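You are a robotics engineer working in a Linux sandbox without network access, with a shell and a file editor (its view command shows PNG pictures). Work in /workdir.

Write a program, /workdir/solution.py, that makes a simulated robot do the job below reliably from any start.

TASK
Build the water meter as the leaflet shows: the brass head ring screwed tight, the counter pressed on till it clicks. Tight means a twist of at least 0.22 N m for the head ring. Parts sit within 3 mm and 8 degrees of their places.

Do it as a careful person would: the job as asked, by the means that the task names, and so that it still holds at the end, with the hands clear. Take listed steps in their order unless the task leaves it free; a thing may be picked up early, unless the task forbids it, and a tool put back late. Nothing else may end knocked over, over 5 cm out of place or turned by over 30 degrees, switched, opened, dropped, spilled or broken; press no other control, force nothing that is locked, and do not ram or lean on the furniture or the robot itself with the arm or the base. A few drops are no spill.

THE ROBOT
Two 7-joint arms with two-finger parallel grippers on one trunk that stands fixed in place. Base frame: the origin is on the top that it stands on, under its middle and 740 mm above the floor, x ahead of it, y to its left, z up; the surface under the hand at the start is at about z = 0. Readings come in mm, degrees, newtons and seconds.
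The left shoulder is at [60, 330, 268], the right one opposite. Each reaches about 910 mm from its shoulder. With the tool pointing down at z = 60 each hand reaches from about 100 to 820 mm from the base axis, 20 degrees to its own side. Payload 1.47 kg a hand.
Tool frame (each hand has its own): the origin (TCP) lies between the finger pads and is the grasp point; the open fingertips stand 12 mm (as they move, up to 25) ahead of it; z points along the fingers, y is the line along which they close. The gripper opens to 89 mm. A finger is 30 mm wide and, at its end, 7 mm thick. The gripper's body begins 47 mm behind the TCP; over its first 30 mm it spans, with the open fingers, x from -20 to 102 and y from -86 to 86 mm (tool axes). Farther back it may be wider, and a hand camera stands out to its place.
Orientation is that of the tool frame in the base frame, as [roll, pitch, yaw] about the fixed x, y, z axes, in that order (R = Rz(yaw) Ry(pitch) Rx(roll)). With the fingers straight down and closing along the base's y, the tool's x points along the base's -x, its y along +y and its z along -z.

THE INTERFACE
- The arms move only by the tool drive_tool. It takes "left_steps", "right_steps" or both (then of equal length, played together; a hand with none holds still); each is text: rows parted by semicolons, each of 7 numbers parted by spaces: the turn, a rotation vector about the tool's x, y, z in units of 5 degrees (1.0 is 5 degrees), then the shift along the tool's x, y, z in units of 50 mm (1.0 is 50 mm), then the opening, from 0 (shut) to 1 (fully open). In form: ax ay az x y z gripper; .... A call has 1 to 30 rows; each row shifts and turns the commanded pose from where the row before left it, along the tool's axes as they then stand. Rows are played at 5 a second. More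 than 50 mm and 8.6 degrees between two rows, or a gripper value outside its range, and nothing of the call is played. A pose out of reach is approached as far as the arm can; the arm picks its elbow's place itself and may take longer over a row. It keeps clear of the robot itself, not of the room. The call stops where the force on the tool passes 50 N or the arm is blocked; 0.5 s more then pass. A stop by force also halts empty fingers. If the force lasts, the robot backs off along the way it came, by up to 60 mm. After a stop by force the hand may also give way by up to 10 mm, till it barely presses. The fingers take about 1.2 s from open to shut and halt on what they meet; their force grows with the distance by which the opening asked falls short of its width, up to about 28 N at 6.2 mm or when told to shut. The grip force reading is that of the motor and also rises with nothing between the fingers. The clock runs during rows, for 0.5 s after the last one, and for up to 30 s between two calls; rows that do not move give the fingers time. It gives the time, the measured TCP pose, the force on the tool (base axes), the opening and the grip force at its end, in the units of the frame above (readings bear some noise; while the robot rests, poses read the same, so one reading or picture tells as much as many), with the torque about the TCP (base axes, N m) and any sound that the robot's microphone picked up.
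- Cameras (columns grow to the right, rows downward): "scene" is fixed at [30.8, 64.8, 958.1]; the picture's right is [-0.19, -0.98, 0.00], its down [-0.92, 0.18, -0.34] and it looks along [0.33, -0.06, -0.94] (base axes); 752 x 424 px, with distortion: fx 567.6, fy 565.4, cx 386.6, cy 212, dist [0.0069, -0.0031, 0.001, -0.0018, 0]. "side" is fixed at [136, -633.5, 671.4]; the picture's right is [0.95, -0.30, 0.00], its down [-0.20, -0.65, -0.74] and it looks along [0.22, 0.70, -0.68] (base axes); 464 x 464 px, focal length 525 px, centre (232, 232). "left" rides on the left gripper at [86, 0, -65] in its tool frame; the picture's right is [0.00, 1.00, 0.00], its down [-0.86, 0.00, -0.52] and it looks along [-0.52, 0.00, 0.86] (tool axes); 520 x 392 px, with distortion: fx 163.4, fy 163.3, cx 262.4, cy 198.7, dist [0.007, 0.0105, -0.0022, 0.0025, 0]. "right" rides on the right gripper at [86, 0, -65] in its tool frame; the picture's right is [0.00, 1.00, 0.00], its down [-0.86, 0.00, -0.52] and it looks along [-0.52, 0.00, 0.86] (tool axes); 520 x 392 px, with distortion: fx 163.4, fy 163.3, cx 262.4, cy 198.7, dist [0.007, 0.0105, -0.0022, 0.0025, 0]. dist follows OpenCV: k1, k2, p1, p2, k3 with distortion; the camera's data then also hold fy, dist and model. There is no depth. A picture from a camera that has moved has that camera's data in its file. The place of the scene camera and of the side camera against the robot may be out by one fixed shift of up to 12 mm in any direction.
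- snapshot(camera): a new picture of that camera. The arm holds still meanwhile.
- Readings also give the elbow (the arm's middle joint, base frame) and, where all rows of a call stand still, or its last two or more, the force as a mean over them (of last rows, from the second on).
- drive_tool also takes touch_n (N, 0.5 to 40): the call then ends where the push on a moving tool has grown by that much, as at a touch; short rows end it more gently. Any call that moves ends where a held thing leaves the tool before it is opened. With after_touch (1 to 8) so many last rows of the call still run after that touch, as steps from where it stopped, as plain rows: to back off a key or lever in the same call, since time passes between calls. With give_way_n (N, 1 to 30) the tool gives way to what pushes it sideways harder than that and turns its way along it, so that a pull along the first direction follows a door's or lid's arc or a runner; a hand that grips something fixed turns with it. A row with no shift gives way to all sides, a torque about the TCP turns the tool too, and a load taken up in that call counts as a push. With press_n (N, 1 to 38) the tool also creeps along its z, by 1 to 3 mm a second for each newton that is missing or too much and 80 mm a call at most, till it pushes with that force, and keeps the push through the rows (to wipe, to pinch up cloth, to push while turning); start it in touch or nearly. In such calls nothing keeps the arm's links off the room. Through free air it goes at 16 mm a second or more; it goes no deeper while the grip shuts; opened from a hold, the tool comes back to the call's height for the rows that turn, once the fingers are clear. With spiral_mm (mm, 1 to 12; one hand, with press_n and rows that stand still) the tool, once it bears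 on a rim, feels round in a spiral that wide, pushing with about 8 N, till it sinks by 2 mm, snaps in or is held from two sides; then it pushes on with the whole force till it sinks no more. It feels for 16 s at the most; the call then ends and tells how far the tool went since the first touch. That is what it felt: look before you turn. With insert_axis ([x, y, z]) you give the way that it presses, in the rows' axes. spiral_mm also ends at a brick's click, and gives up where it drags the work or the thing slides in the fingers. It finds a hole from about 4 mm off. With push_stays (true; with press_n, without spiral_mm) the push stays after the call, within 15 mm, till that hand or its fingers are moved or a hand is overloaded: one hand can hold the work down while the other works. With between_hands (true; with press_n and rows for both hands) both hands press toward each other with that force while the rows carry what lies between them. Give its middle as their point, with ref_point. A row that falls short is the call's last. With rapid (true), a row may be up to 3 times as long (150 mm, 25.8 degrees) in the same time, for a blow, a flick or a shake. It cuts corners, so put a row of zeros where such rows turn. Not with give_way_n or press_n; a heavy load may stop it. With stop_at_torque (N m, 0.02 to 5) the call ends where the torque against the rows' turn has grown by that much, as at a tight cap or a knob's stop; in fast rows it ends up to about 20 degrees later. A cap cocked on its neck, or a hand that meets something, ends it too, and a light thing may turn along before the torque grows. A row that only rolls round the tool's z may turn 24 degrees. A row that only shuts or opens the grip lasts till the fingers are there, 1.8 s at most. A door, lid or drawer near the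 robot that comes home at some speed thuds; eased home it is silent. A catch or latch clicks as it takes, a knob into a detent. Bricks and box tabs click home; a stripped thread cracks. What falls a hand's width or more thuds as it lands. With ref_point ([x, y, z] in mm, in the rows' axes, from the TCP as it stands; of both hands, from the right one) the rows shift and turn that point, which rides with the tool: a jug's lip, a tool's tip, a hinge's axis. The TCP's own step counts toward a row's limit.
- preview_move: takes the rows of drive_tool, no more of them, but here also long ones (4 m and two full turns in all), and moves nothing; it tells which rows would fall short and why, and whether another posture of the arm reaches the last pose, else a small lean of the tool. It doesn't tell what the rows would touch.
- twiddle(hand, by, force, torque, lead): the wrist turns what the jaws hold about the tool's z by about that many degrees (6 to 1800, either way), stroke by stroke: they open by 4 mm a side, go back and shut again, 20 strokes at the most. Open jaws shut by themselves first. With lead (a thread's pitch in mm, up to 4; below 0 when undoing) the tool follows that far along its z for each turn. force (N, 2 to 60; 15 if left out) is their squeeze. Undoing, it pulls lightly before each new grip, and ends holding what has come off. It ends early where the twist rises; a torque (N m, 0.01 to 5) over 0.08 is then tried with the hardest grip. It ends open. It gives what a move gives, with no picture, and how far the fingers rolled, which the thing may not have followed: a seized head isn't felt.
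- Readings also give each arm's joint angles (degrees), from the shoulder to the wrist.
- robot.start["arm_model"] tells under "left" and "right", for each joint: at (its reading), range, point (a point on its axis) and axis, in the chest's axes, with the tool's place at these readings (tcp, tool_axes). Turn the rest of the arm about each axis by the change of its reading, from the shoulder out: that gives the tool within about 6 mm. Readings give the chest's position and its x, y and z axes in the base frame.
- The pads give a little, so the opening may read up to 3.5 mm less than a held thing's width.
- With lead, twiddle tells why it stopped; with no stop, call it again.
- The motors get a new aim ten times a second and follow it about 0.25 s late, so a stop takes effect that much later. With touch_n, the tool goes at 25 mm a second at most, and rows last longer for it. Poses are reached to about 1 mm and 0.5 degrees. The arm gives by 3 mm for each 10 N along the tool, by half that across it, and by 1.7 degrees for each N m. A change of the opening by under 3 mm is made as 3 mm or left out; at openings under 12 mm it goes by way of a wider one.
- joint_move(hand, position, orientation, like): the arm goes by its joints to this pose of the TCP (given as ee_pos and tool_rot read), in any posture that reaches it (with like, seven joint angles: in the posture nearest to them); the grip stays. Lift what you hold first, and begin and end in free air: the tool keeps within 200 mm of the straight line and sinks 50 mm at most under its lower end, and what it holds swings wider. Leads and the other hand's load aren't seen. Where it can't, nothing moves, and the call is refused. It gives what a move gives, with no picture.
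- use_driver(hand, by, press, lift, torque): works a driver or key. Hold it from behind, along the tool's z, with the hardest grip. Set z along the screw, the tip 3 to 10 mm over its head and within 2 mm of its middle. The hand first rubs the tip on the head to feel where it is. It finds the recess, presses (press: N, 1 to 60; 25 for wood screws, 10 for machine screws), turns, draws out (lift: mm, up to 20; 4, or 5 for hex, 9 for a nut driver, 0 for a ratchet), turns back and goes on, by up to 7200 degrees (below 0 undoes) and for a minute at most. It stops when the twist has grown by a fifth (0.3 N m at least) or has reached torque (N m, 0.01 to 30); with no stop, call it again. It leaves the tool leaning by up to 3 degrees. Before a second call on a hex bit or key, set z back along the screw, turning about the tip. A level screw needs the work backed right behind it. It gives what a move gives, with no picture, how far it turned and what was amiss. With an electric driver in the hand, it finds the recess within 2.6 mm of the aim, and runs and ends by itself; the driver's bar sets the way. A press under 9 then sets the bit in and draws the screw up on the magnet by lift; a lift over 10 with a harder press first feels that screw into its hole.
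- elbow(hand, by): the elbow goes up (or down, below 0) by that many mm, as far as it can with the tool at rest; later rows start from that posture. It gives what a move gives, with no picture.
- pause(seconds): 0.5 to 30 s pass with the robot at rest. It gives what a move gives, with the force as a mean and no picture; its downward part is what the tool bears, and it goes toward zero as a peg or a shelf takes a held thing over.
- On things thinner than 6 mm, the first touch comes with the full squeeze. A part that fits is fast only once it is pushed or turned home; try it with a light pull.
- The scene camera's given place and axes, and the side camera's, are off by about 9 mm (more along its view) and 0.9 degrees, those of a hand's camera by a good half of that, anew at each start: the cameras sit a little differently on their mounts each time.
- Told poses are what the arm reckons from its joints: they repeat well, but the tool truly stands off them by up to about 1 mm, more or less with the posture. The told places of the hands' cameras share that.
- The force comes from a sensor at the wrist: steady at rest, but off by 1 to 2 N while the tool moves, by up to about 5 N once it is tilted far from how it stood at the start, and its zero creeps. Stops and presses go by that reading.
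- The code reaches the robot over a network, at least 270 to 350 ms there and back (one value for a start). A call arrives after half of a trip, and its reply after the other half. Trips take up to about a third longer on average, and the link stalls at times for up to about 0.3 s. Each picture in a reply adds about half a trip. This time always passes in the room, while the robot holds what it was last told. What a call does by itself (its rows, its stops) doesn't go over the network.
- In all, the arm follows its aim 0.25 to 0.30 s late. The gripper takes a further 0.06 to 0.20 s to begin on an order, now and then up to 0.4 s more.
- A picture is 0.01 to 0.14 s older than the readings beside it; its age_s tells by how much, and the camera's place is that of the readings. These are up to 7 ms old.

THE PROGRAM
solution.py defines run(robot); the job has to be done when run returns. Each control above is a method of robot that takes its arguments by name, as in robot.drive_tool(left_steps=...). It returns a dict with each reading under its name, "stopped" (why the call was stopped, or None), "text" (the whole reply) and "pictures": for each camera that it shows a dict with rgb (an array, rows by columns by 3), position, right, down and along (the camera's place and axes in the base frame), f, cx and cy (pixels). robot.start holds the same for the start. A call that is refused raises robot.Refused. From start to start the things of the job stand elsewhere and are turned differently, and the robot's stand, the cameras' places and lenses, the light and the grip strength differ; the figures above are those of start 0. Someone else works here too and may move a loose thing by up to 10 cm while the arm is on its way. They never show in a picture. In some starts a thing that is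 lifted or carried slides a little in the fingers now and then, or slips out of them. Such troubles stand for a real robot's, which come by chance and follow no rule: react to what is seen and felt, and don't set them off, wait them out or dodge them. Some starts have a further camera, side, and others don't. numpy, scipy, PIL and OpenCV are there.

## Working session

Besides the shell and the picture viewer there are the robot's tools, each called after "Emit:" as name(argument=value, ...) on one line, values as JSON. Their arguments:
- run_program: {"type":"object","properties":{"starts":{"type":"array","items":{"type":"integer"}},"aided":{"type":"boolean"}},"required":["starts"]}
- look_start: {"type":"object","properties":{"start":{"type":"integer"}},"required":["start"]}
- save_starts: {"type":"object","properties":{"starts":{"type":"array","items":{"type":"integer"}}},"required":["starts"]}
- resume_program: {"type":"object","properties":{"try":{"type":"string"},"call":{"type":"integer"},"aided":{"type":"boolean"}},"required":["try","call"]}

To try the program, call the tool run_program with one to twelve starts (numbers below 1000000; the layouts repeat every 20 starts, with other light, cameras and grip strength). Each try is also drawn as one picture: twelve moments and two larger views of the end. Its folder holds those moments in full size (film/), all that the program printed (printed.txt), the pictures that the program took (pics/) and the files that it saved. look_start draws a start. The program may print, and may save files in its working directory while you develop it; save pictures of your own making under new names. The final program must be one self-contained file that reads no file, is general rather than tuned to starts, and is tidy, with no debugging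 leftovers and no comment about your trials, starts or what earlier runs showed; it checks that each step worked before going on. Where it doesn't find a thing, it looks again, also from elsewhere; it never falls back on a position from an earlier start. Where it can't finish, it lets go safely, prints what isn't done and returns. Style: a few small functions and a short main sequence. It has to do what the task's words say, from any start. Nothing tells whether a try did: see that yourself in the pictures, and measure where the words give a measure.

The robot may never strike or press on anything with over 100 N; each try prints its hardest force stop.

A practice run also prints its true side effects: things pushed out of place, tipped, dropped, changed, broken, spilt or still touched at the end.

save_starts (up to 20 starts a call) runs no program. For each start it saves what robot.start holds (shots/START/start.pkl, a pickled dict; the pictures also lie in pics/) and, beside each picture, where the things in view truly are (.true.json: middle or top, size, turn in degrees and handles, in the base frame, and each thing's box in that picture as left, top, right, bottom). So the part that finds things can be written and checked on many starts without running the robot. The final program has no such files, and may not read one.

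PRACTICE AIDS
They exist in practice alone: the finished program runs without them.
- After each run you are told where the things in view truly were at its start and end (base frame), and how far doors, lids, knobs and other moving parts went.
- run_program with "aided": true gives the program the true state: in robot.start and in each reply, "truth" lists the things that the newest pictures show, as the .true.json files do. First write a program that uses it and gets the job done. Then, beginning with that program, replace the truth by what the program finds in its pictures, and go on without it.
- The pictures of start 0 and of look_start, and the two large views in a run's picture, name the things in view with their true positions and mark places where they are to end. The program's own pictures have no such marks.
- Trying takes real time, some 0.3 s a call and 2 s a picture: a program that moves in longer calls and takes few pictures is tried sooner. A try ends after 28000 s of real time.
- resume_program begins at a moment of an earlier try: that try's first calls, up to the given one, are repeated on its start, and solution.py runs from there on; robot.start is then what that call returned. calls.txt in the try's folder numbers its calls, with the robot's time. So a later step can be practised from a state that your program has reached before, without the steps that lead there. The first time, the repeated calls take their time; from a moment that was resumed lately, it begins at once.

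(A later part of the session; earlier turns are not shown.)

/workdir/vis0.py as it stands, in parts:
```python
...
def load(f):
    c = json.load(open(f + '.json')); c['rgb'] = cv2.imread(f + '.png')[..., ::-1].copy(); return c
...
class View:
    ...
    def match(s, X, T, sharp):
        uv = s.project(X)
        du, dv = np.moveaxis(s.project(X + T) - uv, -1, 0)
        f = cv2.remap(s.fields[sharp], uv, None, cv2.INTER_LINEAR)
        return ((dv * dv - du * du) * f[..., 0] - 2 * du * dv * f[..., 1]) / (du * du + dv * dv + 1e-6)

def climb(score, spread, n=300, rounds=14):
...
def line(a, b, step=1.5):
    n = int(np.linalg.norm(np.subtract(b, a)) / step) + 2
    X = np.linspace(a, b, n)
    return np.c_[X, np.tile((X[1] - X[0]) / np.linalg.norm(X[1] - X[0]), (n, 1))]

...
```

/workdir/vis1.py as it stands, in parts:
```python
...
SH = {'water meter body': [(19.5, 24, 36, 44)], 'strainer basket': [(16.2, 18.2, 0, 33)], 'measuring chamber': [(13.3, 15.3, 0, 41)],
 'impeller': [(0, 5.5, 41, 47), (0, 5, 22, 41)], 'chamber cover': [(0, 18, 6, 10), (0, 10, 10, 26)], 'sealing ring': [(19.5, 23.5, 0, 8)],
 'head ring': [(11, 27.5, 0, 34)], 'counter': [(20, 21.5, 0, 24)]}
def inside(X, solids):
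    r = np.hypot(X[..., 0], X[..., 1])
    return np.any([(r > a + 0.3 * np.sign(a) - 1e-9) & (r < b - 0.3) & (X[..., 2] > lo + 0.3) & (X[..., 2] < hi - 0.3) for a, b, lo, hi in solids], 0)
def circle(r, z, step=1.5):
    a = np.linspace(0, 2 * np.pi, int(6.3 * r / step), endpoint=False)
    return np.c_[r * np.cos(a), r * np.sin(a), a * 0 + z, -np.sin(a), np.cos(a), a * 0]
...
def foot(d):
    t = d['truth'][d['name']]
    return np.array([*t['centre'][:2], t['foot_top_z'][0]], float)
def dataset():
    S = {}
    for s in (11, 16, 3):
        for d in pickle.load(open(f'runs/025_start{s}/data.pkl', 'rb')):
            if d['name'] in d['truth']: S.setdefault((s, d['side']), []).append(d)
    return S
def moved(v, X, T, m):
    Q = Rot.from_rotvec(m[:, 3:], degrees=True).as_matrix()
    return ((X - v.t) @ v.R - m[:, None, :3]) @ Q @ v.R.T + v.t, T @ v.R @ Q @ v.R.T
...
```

View /workdir/tmp/a.png

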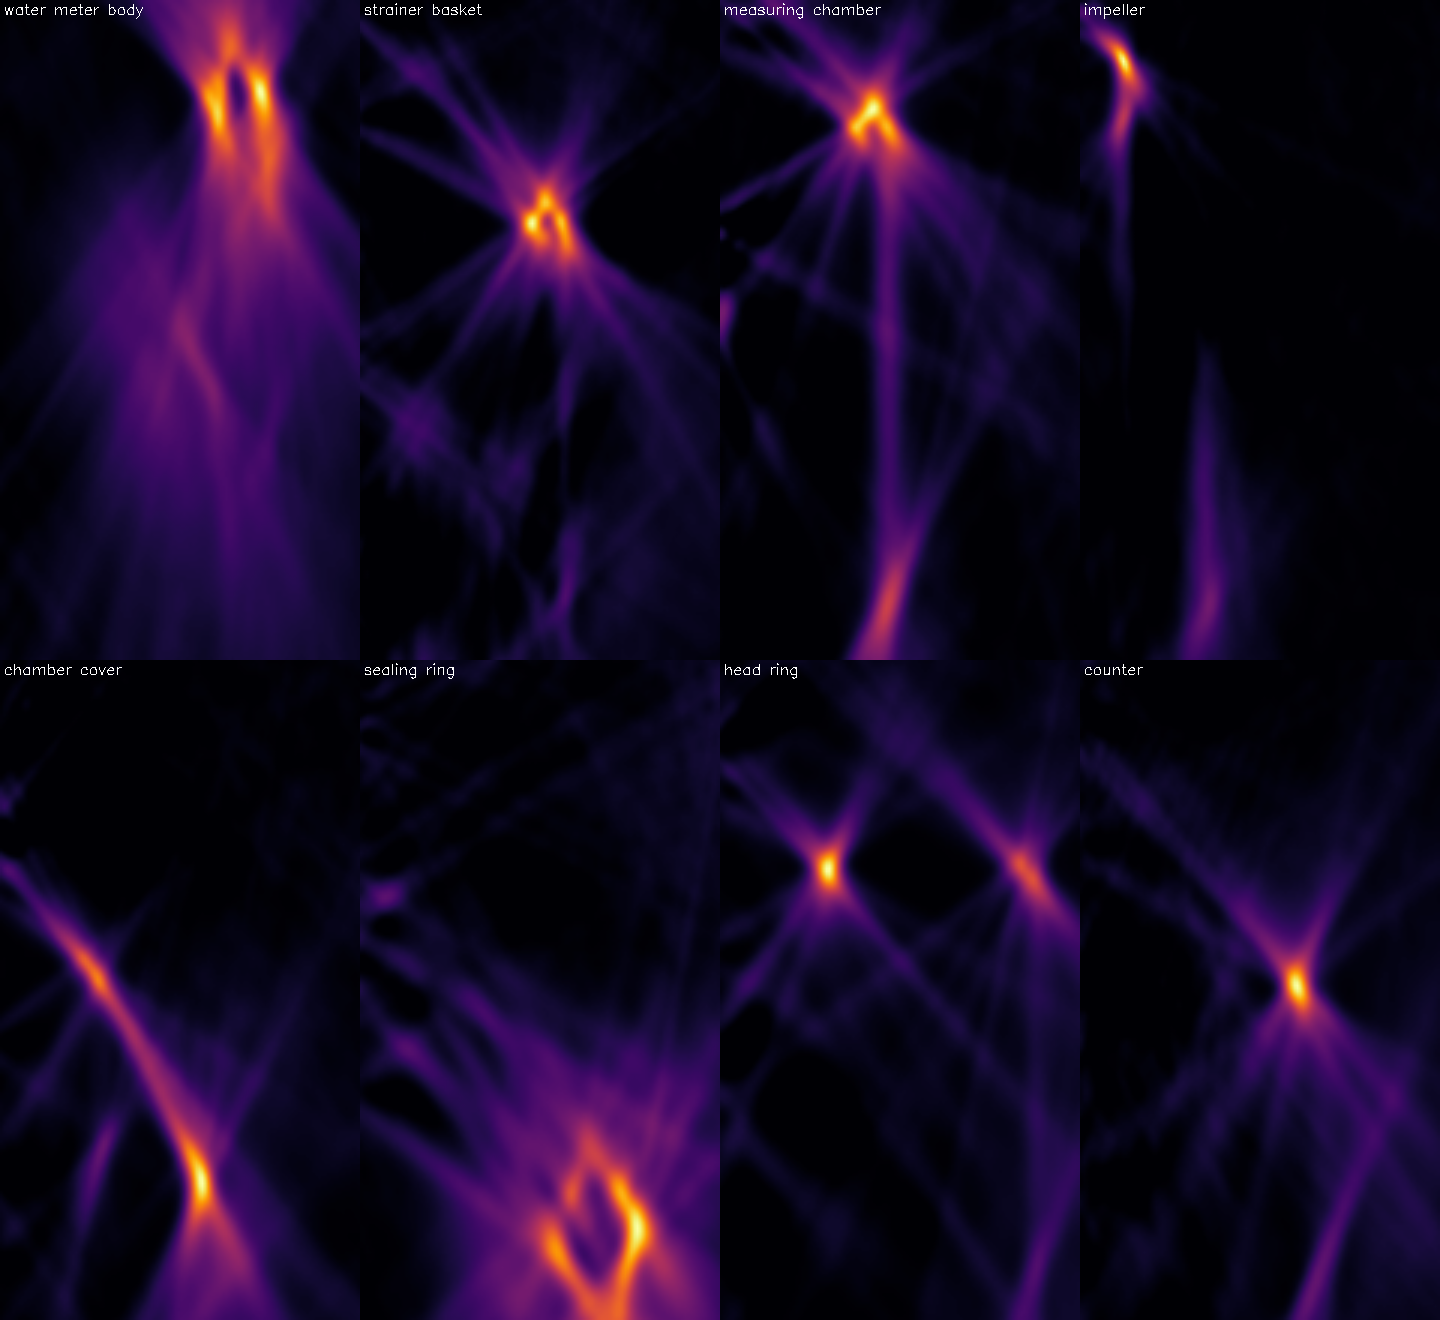

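```bash
cd /workdir && cat >> vis1.py <<'EOF'

def outline(solids, eye, crease=0.4):
    E = []
    for a, b, lo, hi in solids:
        for r, z, out in ((b, hi, 1), (b, lo, 0), (a, hi, -1)):
            if r:
                C = circle(r, z)
                E.append(np.c_[C, np.where(out * ((eye - C[:, :3])[:, :2] * C[:, :2]).sum(1) > 0, crease, 1)])
        if np.hypot(*eye[:2]) > 1.5 * b and hi - lo > 3:
            for turn in np.arctan2(eye[1], eye[0]) + np.array([-1, 1]) * np.arccos(b / np.hypot(*eye[:2])):
                L = line(*[(b * np.cos(turn), b * np.sin(turn), z) for z in (lo + 1, hi - 1)], 2.5)
                E.append(np.c_[L, np.ones(len(L))])
    E = np.vstack(E)
    ray = eye - E[:, :3]
    ray = E[:, None, :3] + ray[:, None] / np.linalg.norm(ray, axis=1)[:, None, None] * np.arange(1, 70)[:, None]
    return E[~inside(ray, solids).any(1)]
def sc(v, E, c, sharp=True):
    return v.match(E[:, :3] + np.reshape(c, (-1, 1, 3)), E[:, 3:6], sharp) @ E[:, 6] / E[:, 6].sum()
def fit1(v, solids, c, spread=(3, 3, .01)):
    E = outline(solids, v.t - c)
    d, q = climb(lambda d, sharp: sc(v, E, c + d, sharp), spread, 200, 12)
    return c + d, q
def remount(v, pic, m):
    R = np.array([pic['right'], pic['down'], pic['along']]).T
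    v.t, v.R = pic['position'] + R @ m[:3], R @ Rot.from_rotvec(m[3:6], degrees=True).as_matrix()
EOF
cat > t9.py <<'EOF'
from vis1 import *
from scipy.optimize import minimize
S = dataset(); M = pickle.load(open('tmp/mounts.pkl', 'rb'))
SH.update({'water meter body': [(20, 23.6, 38, 44)], 'strainer basket': [(16.3, 18.5, 0, 33)], 'measuring chamber': [(13.3, 15.6, 0, 41)],
 'impeller': [(0, 5.5, 42, 47), (0, 5, 24, 42)], 'chamber cover': [(0, 18.2, 6, 9), (0, 10, 9, 26)], 'sealing ring': [(19.5, 23.7, 0, 8)], 'counter': [(20, 21.5, 0, 24.4)]})
for key, D in S.items():
    for d in D: d['v'] = View(d['pic'], M[key][:6]); d['c'] = foot(d) + [*M[key][6:], 0]
for it in range(3):
    for key, D in S.items():
        for d in D: d['E'] = outline(SH[d['name']], d['v'].t - d['c'])
        def score(m, sharp):
            s = 0
            for d in D:
                X, T = moved(d['v'], d['E'][:, :3] + d['c'], d['E'][:, 3:6], m)
                s = s + d['v'].match(X, T, True) @ d['E'][:, 6] / d['E'][:, 6].sum()
            return s / len(D) - 0.003 * (((m[:, 3:] + M[key][3:6]) / 0.4) ** 2).sum(1)
        m, q = climb(score, [.7, .7, 1, .3, .3, .3], 100, 10)
        M[key][:6] += m
        for d in D: remount(d['v'], d['pic'], M[key])
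        for n in SH:
            G = [d for d in D if d['name'] == n]
            if len(G) < 2: continue
            o, _ = climb(lambda o, sharp: sum(sc(d['v'], d['E'], d['c'] + o) for d in G), [.4, .4, .01], 60, 6)
            for d in G: d['c'] = d['c'] + o
        print(key, M[key][:6], round(q, 3))
    for n in SH:
        G = [d for D in S.values() for d in D if d['name'] == n][::2 if 'body' in n else 1]
        sh = np.array(SH[n], float)
        for i, j in np.ndindex(sh.shape):
            if sh[i, j] == 0 or (i, j) in ((1, 2),) and 'cover' in n or 'impeller' in n and (i, j) == (1, 3): continue
            best = []
            for dv in (-.4, -.2, 0, .2, .4):
                t = sh.copy(); t[i, j] += dv
                if 'cover' in n: t[1, 2] = t[0, 3]
                if 'impeller' in n: t[1, 3] = t[0, 2]
                best.append((np.mean([sc(d['v'], outline(t, d['v'].t - d['c']), d['c'])[0] for d in G]), t))
            q, sh = max(best, key=lambda b: b[0])
        SH[n] = [tuple(map(float, r)) for r in sh.round(2)]; print(n, SH[n], round(q, 2))
pickle.dump((M, SH, {(k, d['name']): d['c'] for k, D in S.items() for d in D}), open('tmp/fit.pkl', 'wb'))
for n in SH:
    e = np.array([[*(fit1(d['v'], SH[n], d['c'])[0] - d['c'])[:2], *(fit1(d['v'], SH[n], d['c'], (2, 2, 2))[0] - d['c']), *(d['c'] - foot(d))[:2]] for D in S.values() for d in D if d['name'] == n])
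    print(n, 'rms', np.sqrt((e ** 2).mean(0)), 'max', np.abs(e).max(0))
EOF
time python t9.py
```

```text
(11, 'left') [ 3.32  2.03 10.54  0.25 -0.25 -0.15] 1.709
(11, 'right') [-0.15 -7.63  6.88 -0.01 -0.48  0.  ] 1.818
(16, 'left') [ 5.07 -3.45 -2.18  0.27 -0.15 -0.13] 1.597
(16, 'right') [ -1.32  -5.25 -12.09   0.     0.35  -0.36] 1.527
(3, 'left') [ 2.2  -5.61  0.5   0.86  0.33 -0.02] 1.795
(3, 'right') [-0.61 -1.08 -7.87  0.21  0.08  0.14] 1.921
water meter body [(20.0, 23.6, 37.6, 44.0)] 1.65
strainer basket [(16.1, 18.7, 0.0, 33.2)] 1.73
measuring chamber [(13.3, 15.6, 0.0, 41.2)] 2.1
impeller [(0.0, 5.3, 41.6, 47.0), (0.0, 5.4, 24.4, 41.6)] 2.0
chamber cover [(0.0, 18.2, 6.4, 9.4), (0.0, 9.6, 9.4, 25.8)] 2.23
sealing ring [(19.5, 23.7, 0.0, 7.8)] 1.86
head ring [(10.8, 27.5, 0.0, 34.2)] 2.06
counter [(20.0, 21.1, 0.0, 24.2)] 2.02
(11, 'left') [ 3.3   1.88 10.69  0.19 -0.25  0.01] 1.937
(11, 'right') [-0.22 -6.86  6.95  0.27 -0.41 -0.07] 1.934
(16, 'left') [ 4.93 -3.46 -1.95  0.24 -0.09 -0.09] 1.804
(16, 'right') [ -1.25  -5.7  -11.91  -0.16   0.32  -0.13] 1.676
(3, 'left') [ 2.03 -5.84  0.42  0.75  0.41 -0.02] 1.963
(3, 'right') [-0.15 -1.73 -7.81 -0.03 -0.06  0.27] 2.085
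water meter body [(20.0, 23.6, 37.2, 44.0)] 1.68
strainer basket [(16.3, 18.5, 0.0, 33.4)] 1.77
measuring chamber [(13.3, 15.6, 0.0, 41.2)] 2.1
impeller [(0.0, 5.3, 41.8, 46.8), (0.0, 5.4, 24.8, 41.8)] 2.05
chamber cover [(0.0, 18.2, 6.8, 9.4), (0.0, 9.8, 9.4, 25.4)] 2.31
sealing ring [(19.5, 23.7, 0.0, 7.8)] 1.86
head ring [(10.8, 27.5, 0.0, 34.2)] 2.09
counter [(19.8, 20.7, 0.0, 24.4)] 2.18
(11, 'left') [ 3.34  1.77 10.78  0.15 -0.26  0.07] 1.98
(11, 'right') [-0.3  -6.45  7.12  0.43 -0.39  0.04] 1.993
(16, 'left') [ 4.95 -3.46 -1.8   0.26 -0.1  -0.09] 1.822
(16, 'right') [ -1.21  -5.8  -11.74  -0.19   0.3   -0.08] 1.721
(3, 'left') [ 2.06 -6.05  0.52  0.66  0.4   0.  ] 2.001
(3, 'right') [-0.44 -1.03 -7.73  0.19  0.03  0.25] 2.153
water meter body [(20.0, 23.4, 36.8, 44.2)] 1.73
strainer basket [(16.3, 18.5, 0.0, 33.4)] 1.78
measuring chamber [(13.5, 15.6, 0.0, 41.2)] 2.09
impeller [(0.0, 5.3, 41.8, 46.8), (0.0, 5.4, 25.2, 41.8)] 2.08
chamber cover [(0.0, 18.2, 7.2, 9.2), (0.0, 9.8, 9.2, 25.4)] 2.33
sealing ring [(19.3, 23.7, 0.0, 7.8)] 1.85
head ring [(10.8, 27.5, 0.0, 34.2)] 2.09
counter [(19.6, 20.5, 0.0, 24.4)] 2.28
water meter body rms [0.22 0.23 1.16 0.49 2.02 0.39 0.28] max [0.61 0.77 4.46 2.56 5.6  0.89 0.6 ]
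strainer basket rms [0.16 0.21 3.33 1.57 3.75 0.28 0.28] max [0.34 0.56 7.91 3.77 6.86 0.36 0.52]
measuring chamber rms [0.32 0.16 1.45 0.42 1.34 0.21 0.6 ] max [0.91 0.34 3.63 1.22 2.8  0.35 0.83]
impeller rms [0.19 0.11 2.53 1.02 2.17 0.28 0.35] max [0.59 0.19 7.21 2.78 3.8  0.35 0.67]
chamber cover rms [0.29 0.09 0.67 0.23 0.7  0.39 0.27] max [0.61 0.16 2.07 0.57 1.39 0.54 0.42]
sealing ring rms [0.72 0.14 1.45 0.28 0.91 0.82 0.36] max [1.8  0.22 3.48 0.65 1.79 1.12 0.49]
head ring rms [0.48 0.21 1.34 0.31 0.96 0.47 0.7 ] max [1.12 0.42 3.21 0.66 1.58 0.75 0.86]
counter rms [0.25 0.32 0.49 0.21 0.92 0.36 0.49] max [0.66 0.71 1.08 0.54 2.49 0.52 0.71]
real	0m31.599s
user	0m30.386s
sys	0m2.569s
```

```bash
cd /workdir && ls && wc -l *.py && cat plan.py motion.py exp.py
```

```text
exp.py
kin.py
lib0.py
m.py
mont.py
motion.py
pics
plan.py
runs
shots
solution.py
start0
t1.py
t2.py
t3.py
t4.py
t5.py
t6.py
t7.py
t8.py
t9.py
tmp
vis0.py
vis1.py
   21 exp.py
   25 kin.py
   59 lib0.py
  211 m.py
   20 mont.py
  131 motion.py
   80 plan.py
  255 solution.py
    8 t1.py
   34 t2.py
   25 t3.py
   16 t4.py
   16 t5.py
   26 t6.py
   29 t7.py
   20 t8.py
   42 t9.py
   67 vis0.py
   71 vis1.py
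 1156 total
import numpy as np
from scipy.spatial.transform import Rotation as Rot

LINKS = [
    (0, (0, 0, -240), (0, 0, -120), 48), (1, (0, -10, -90), (0, -15, 0), 46),
    (2, (0, 20, 0), (0, 88, 0), 46), (2, (0, 88, 0), (0, 88, 130), 44), (2, (0, 88, 130), (0, 0, 135), 46),
    (2, (0, 0, 135), (0, 0, 200), 48), (3, (0, 0, 200), (52, 35, 293), 48), (3, (52, 35, 293), (52, -70, 293), 48),
    (4, (52, -70, 293), (-25, -65, 360), 46), (4, (-25, -65, 360), (-25, 0, 380), 44),
    (4, (-25, 0, 380), (-25, 0, 490), 42), (5, (-25, 0, 490), (-25, -65, 570), 34),
    (5, (-25, -65, 570), (-25, -60, 635), 36), (6, (-25, -60, 635), (-25, 20, 635), 42),
    (6, (-25, 20, 635), (-101, 0, 625), 42), (6, (-101, 0, 625), (-101, 0, 750), 42)]
POST = [((0, 0, 10), (0, 0, 60), 47), ((62, 0, 95), (-70, 0, 95), 30), ((-5, 0, 110), (-195, 0, 700), 16),
        ((-140, -40, 770), (-140, 40, 770), 90), ((-10, 330, 25), (-20, 330, 25), 28), ((-10, -330, 25), (-20, -330, 25), 28)]

def beads(a, b, r):
    n = int(np.ceil(np.linalg.norm(np.subtract(a, b)) / r)) + 1
    return np.c_[np.linspace(a, b, n), np.full(n, r)]

def hand_balls(w):
    half = [(0, w / 2 + 5, 10, 12), (0, w / 2 + 12, -18, 17), (0, w / 2 + 24, -50, 19), (0, 24, -92, 38)]
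    return np.array(half + [(x, -y, z, r) for x, y, z, r in half] + [(92, 0, -72, 26), (60, 0, -100, 14)], float)

def pose(yaw=0.0, lean=0.0):
    return Rot.from_euler('yz', np.stack(np.broadcast_arrays(180.0 - lean, yaw), -1), degrees=True).as_matrix()

class Chain:
    def __init__(s, model, chest):
        s.at = np.array(model['at']); s.lo, s.hi = np.array(model['range']).T
        s.pts = np.array(model['point']) + chest; s.axes = np.array(model['axis'])
        s.axes /= np.linalg.norm(s.axes, axis=1, keepdims=True)
        s.tcp = np.array(model['tcp']) + chest; s.tool = Rot.from_matrix(np.array(model['tool_axes']).T).as_matrix()
        s.K = np.cross(np.eye(3), s.axes[:, None])
        R, t = s.frames(np.zeros((1, 7)))
        s.balls, s.link = [], []
        for k, a, b, r in LINKS:
            B = beads(a, b, r)
            X = B[:, :3] * [1, -np.sign(s.pts[0, 1]), 1] + s.pts[0]
            s.balls += list(np.c_[(X - t[0, k]) @ R[0, k], B[:, 3]]); s.link += [k] * len(B)
        s.balls = np.array(s.balls); s.link = np.array(s.link + [7] * len(hand_balls(0)))
    def frames(s, q):
        R, t = np.tile(np.eye(3), (len(q), 8, 1, 1)), np.zeros((len(q), 8, 3))
        a = np.radians(q - s.at)[..., None, None]
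        turn = np.eye(3) + np.sin(a) * s.K + (1 - np.cos(a)) * (s.K @ s.K)
        for i in range(7):
            R[:, i + 1] = R[:, i] @ turn[:, i]
            t[:, i + 1] = t[:, i] + (R[:, i] - R[:, i + 1]) @ s.pts[i]
        return R, t
    def fk(s, q):
        R, t = s.frames(np.atleast_2d(q))
        return R[:, 7] @ s.tcp + t[:, 7], R[:, 7] @ s.tool
    def ik(s, p, Rg, q, rounds=30, margin=6.0):
        q = np.array(q, float)
        for k in range(rounds + 1):
            R, t = s.frames(q)
            tcp = R[:, 7] @ s.tcp + t[:, 7]
            e = np.c_[(p - tcp) / 300, Rot.from_matrix(Rg @ (R[:, 7] @ s.tool).transpose(0, 2, 1)).as_rotvec()]
            if k == rounds:
                return q, np.abs(e).max(1) < 1e-3
            A = np.einsum('nkij,kj->nki', R[:, :7], s.axes)
            P = np.einsum('nkij,kj->nki', R[:, :7], s.pts) + t[:, :7]
            J = np.concatenate([np.cross(A, tcp[:, None] - P) / 300, A], 2)
            for _ in range(2):
                d = (J @ np.linalg.solve(J.transpose(0, 2, 1) @ J + 1e-3 * np.eye(6), e[..., None]))[..., 0]
                J[((q <= s.lo + margin) & (d < 0)) | ((q >= s.hi - margin) & (d > 0))] = 0
            d *= np.minimum(1, 0.5 / (np.abs(d).max(1, keepdims=True) + 1e-9))
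            q = np.clip(q + np.degrees(d), s.lo + margin, s.hi - margin)
    def shape(s, q, w):
        R, t = s.frames(np.atleast_2d(q))
        H = hand_balls(w)
        B = np.r_[s.balls, np.c_[H[:, :3] @ s.tool.T + s.tcp, H[:, 3]]]
        return np.einsum('nkij,kj->nki', R[:, s.link], B[:, :3]) + t[:, s.link], B[:, 3]
    def clearance(s, q, w, others):
        X, r = s.shape(q, w)
        def gap(i, Y, ry):
            A = X[:, i]
            d2 = (A * A).sum(-1)[..., None] + (Y * Y).sum(-1)[..., None, :] - 2 * A @ np.swapaxes(Y, -1, -2)
            return (np.sqrt(np.maximum(d2, 0)) - r[i, None] - ry).min((1, 2))
        k = s.link
        return np.stack([gap(k >= 5, X[:, k <= 2], r[k <= 2]), gap(k == 7, X[:, (k == 3) | (k == 4)], r[(k == 3) | (k == 4)]),
                         gap((k == 3) | (k == 4), X[:, k == 0], r[k == 0]), gap(k >= 2, others[:, :3], others[:, 3]), (X[..., 2] - r)[:, (k > 1) & (r > 13)].min(1)], 1)
from scipy.sparse import csr_matrix
from scipy.sparse.csgraph import dijkstra
from scipy.spatial.distance import cdist
OPEN = 88.7
rng = np.random.default_rng(1)
JOINT_WEIGHT = np.array([1.0, 1.0, 0.8, 0.8, 0.5, 0.5, 0.3])

class Stuck(Exception):
    pass

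def tip(w):
    return np.sqrt(55 ** 2 - (w / 2 - 8.9) ** 2) - 30.0

class Arm:
    def __init__(s, cell, side):
        s.cell, s.robot, s.side = cell, cell.robot, side
        s.chain = Chain(s.robot.start['arm_model'][side], np.array(s.robot.start['chest position']))
        s.read(s.robot.start)
        s.aim, s.grip = (s.p, s.R), min(OPEN, s.w)
    def read(s, r):
        s.reply = r
        s.p = np.array(r[s.side + '_ee_pos'], float)
        s.R = Rot.from_euler('xyz', r[s.side + '_tool_rot'], degrees=True).as_matrix()
        s.F, s.T = np.array(r[s.side + '_ft_force']), np.array(r[s.side + '_ft_torque'])
        s.w, s.q = r[s.side + '_width'], np.array(r[s.side + '_joint angles'])
        return r
    def rows(s, p, R, step, turn=8.0):
        p0, C = s.aim
        rv = Rot.from_matrix(C.T @ R).as_rotvec(degrees=True)
        n = int(max(1, np.ceil(np.linalg.norm(p - p0) / step), np.ceil(np.linalg.norm(rv) / turn)))
        return [[*(rv / n / 5), *((C @ Rot.from_rotvec(rv * i / n, degrees=True).as_matrix()).T @ (p - p0) / n / 50), s.grip / OPEN] for i in range(n)]
    def play(s, rows, **k):
        for i in range(0, len(rows), 30):
            txt = '; '.join(' '.join(f'{v:.5f}' for v in r) for r in rows[i:i + 30])
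            s.read(s.robot.drive_tool(**{s.side + '_steps': txt}, **k))
            if s.reply['stopped']: break
        return s.reply['stopped']
    def go(s, p, R=None, step=30.0, **k):
        p, R = np.array(p, float), s.aim[1] if R is None else R
        stopped = s.play(s.rows(p, R, step), **k)
        there = not stopped and np.linalg.norm(s.p - p) < 3
        s.aim = (p, R) if there else (s.p, s.R)
        return there
    def hold(s, n=1, grip=None, **k):
        s.grip = s.grip if grip is None else min(grip, OPEN)
        return s.play([[0] * 6 + [s.grip / OPEN]] * n, **k)
    def snap(s, cam=None):
        r = s.robot.snapshot(camera=cam or s.side)
        return r['pictures'][cam or s.side], r
    def say(s, tag):
        print(tag, 'p', s.p.round(1), 'F', s.F, 'T', s.T, 'w', s.w, 'q', s.q.round().astype(int), 'stop', (s.reply['stopped'] or '')[:60], 't', s.reply['clock'])
    def room(s, q, w=None):
        other = s.cell.other(s)
        X, r = other.chain.shape(other.q, other.w)
        c = s.chain.clearance(q, s.w if w is None else w, np.r_[s.cell.post, np.c_[X[0], r]])
        X, r = s.chain.shape(q, s.w if w is None else w)
        front = (s.cell.front - X[..., 0] + 0.58 * np.minimum(X[..., 2], 330)) * 0.86 - r
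        sides = 680 - np.abs(X[..., 1] - s.cell.middle) - r
        return np.min([c.min(1), front.min(1) + 20, sides.min(1) + 20], 0)
    def postures(s, p, R, w=None, seeds=60):
        p, R = np.atleast_2d(p), R.reshape(-1, 3, 3)
        k = np.repeat(np.arange(len(p)), seeds)
        q0 = rng.uniform(s.chain.lo, s.chain.hi, (len(k), 7))
        q0[::4] = s.q + rng.normal(0, 20, q0[::4].shape)
        q, ok = s.chain.ik(p[k], R[k], q0, margin=10)
        q, k = q[ok], k[ok]
        room = s.room(q, w) if len(q) else np.zeros(0)
        return q[room > 24], k[room > 24], room[room > 24]
    def route(s, goals, price, floor, ceiling, tilt, least):
        def clear(q):
            p, R = s.chain.fk(q)
            return (s.room(q) > least) & (p[:, 2] > floor) & (p[:, 2] < ceiling) & (-R[:, 2, 2] > np.cos(np.radians(tilt)))
        least = min(least, s.room(s.q[None])[0] - 3)
        n = 900
        mix = rng.uniform(0, 1, (n, 1))
        seed = s.q * mix + goals[rng.integers(len(goals), size=n)] * (1 - mix) + rng.normal(0, 1, (n, 7)) * rng.uniform(0, 60, (n, 1))
        p, R = s.chain.fk(seed)
        p[:, 2] = rng.uniform(floor + 20, min(ceiling - 20, floor + 200), n)
        q, ok = s.chain.ik(p, pose(np.degrees(np.arctan2(R[:, 1, 1], R[:, 0, 1])) - 90, rng.uniform(-10, 20, n)), seed, 15)
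        nodes = np.r_[s.q[None], goals, q[ok][clear(q[ok])]]
        D = cdist(nodes * JOINT_WEIGHT, nodes * JOINT_WEIGHT)
        cost = np.where(D < np.sort(D, 1)[:, min(20, len(D) - 1), None] + 1e-6, 15 + D + D * D / 400, 0)
        cost[0, 1:len(goals) + 1] = 15 + D[0, 1:len(goals) + 1]
        good = set()
        for _ in range(400):
            dist, before = dijkstra(csr_matrix(cost), directed=False, indices=0, return_predecessors=True)
            path = [1 + np.argmin(dist[1:len(goals) + 1] + price)]
            if np.isinf(dist[path[0]]): return None
            while path[0]: path.insert(0, before[path[0]])
            for e in zip(path, path[1:]):
                if e in good or clear(np.linspace(nodes[e[0]], nodes[e[1]], int(D[e] / 3) + 3)[1:-1]).all(): good.add(e)
                else: cost[e] = cost[e[::-1]] = 0
            if all(e in good for e in zip(path, path[1:])): return nodes[path], path[-1] - 1
    def travel(s, goals, price, floor=100, ceiling=600, tilt=100):
        best = np.argsort(np.linalg.norm((goals - s.q) * JOINT_WEIGHT, axis=1) + price)[:150]
        for k, least in enumerate((28, 28, 36, 45, 24)):
            plan = s.route(goals[best], price[best], floor, ceiling + 80 * k, tilt + 20 * k, least)
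            if plan is None: print('no route', k); continue
            if s.follow(plan[0]): return best[plan[1]]
    def follow(s, path):
        for a, b in zip(path, path[1:]):
            for q in np.linspace(a, b, int(np.abs((b - a) * JOINT_WEIGHT).max() / 45) + 2)[1:]:
                (p,), (R,) = s.chain.fk(q)
                try:
                    s.read(s.robot.joint_move(hand=s.side, position=p.tolist(), orientation=Rot.from_matrix(R).as_euler('xyz', degrees=True).tolist(), like=q.tolist()))
                except s.robot.Refused as e:
                    print('refused', e, q.round(), s.room(q[None])); return False
                s.aim = (p, R)
        return True
    def visit(s, p, R, w=None, **k):
        q, _, room = s.postures(np.array(p, float), R, w, 200)
        return s.travel(q, -2 * np.minimum(room, 60), **k) is not None

class Cell:
    def __init__(s, robot):
        s.robot = robot
        s.post = np.vstack([beads(*b) for b in POST])
        s.front, s.middle = 480, 0
        s.arms = [Arm(s, 'left'), Arm(s, 'right')]
    def other(s, arm):
        return s.arms[arm is s.arms[0]]

def truth(r):
    return {t['name']: t for t in r['truth']}
def show(r, *names):
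    T = truth(r)
    for n in names:
        if n in T: print('   TRUE', n, T[n]['centre'], 'tilt', T[n]['tilt'], 'yaw', T[n]['yaw'], T[n]['foot_top_z'], T[n]['size'])
        else: print('   TRUE', n, 'unseen')
def extra(r):
    return [l for l in r['text'].split('\n') if not l.startswith(('left_', 'right_', 'chest', 'clock')) and 'allow a turn' not in l]

def grasp(A, c, ztip, w, wshut, leans=(0, 10, 18, 25), yaw=np.arange(-180, 180, 15)):
    for lean in leans:
        R = pose(yaw, lean)
        p = np.array([c[0], c[1], ztip]) - R[:, :, 2] * tip(wshut)
        q, k, room = A.postures(p, R, w)
        if not len(q): continue
        qh, ok = A.chain.ik(p[k] - R[k][:, :, 2] * 80, R[k], q)
        room = np.minimum(room, A.room(qh, w)) * ok
        i = np.argmin(np.linalg.norm((qh - A.q) * JOINT_WEIGHT, axis=1) - 10 * np.minimum(room, 45))
        if room[i] > 30: break
    A.hold(1, w)
    i = A.travel(qh, -10 * np.minimum(room, 45), floor=80)
    A.say(f'hover yaw {yaw[k[i]]} lean {lean} room {room[i]:.0f}')
    return p[k[i]], R[k[i]]

def carry(A, B, z):
    yaw = np.arange(-180, 180, 15); R = pose(yaw, 0)
    q, k, room = A.postures(np.tile([*B, z], (len(yaw), 1)), R)
    assert A.travel(q, -2 * np.minimum(room, 60), floor=z - 15, ceiling=260, tilt=35) is not None
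    A.say('over')
```

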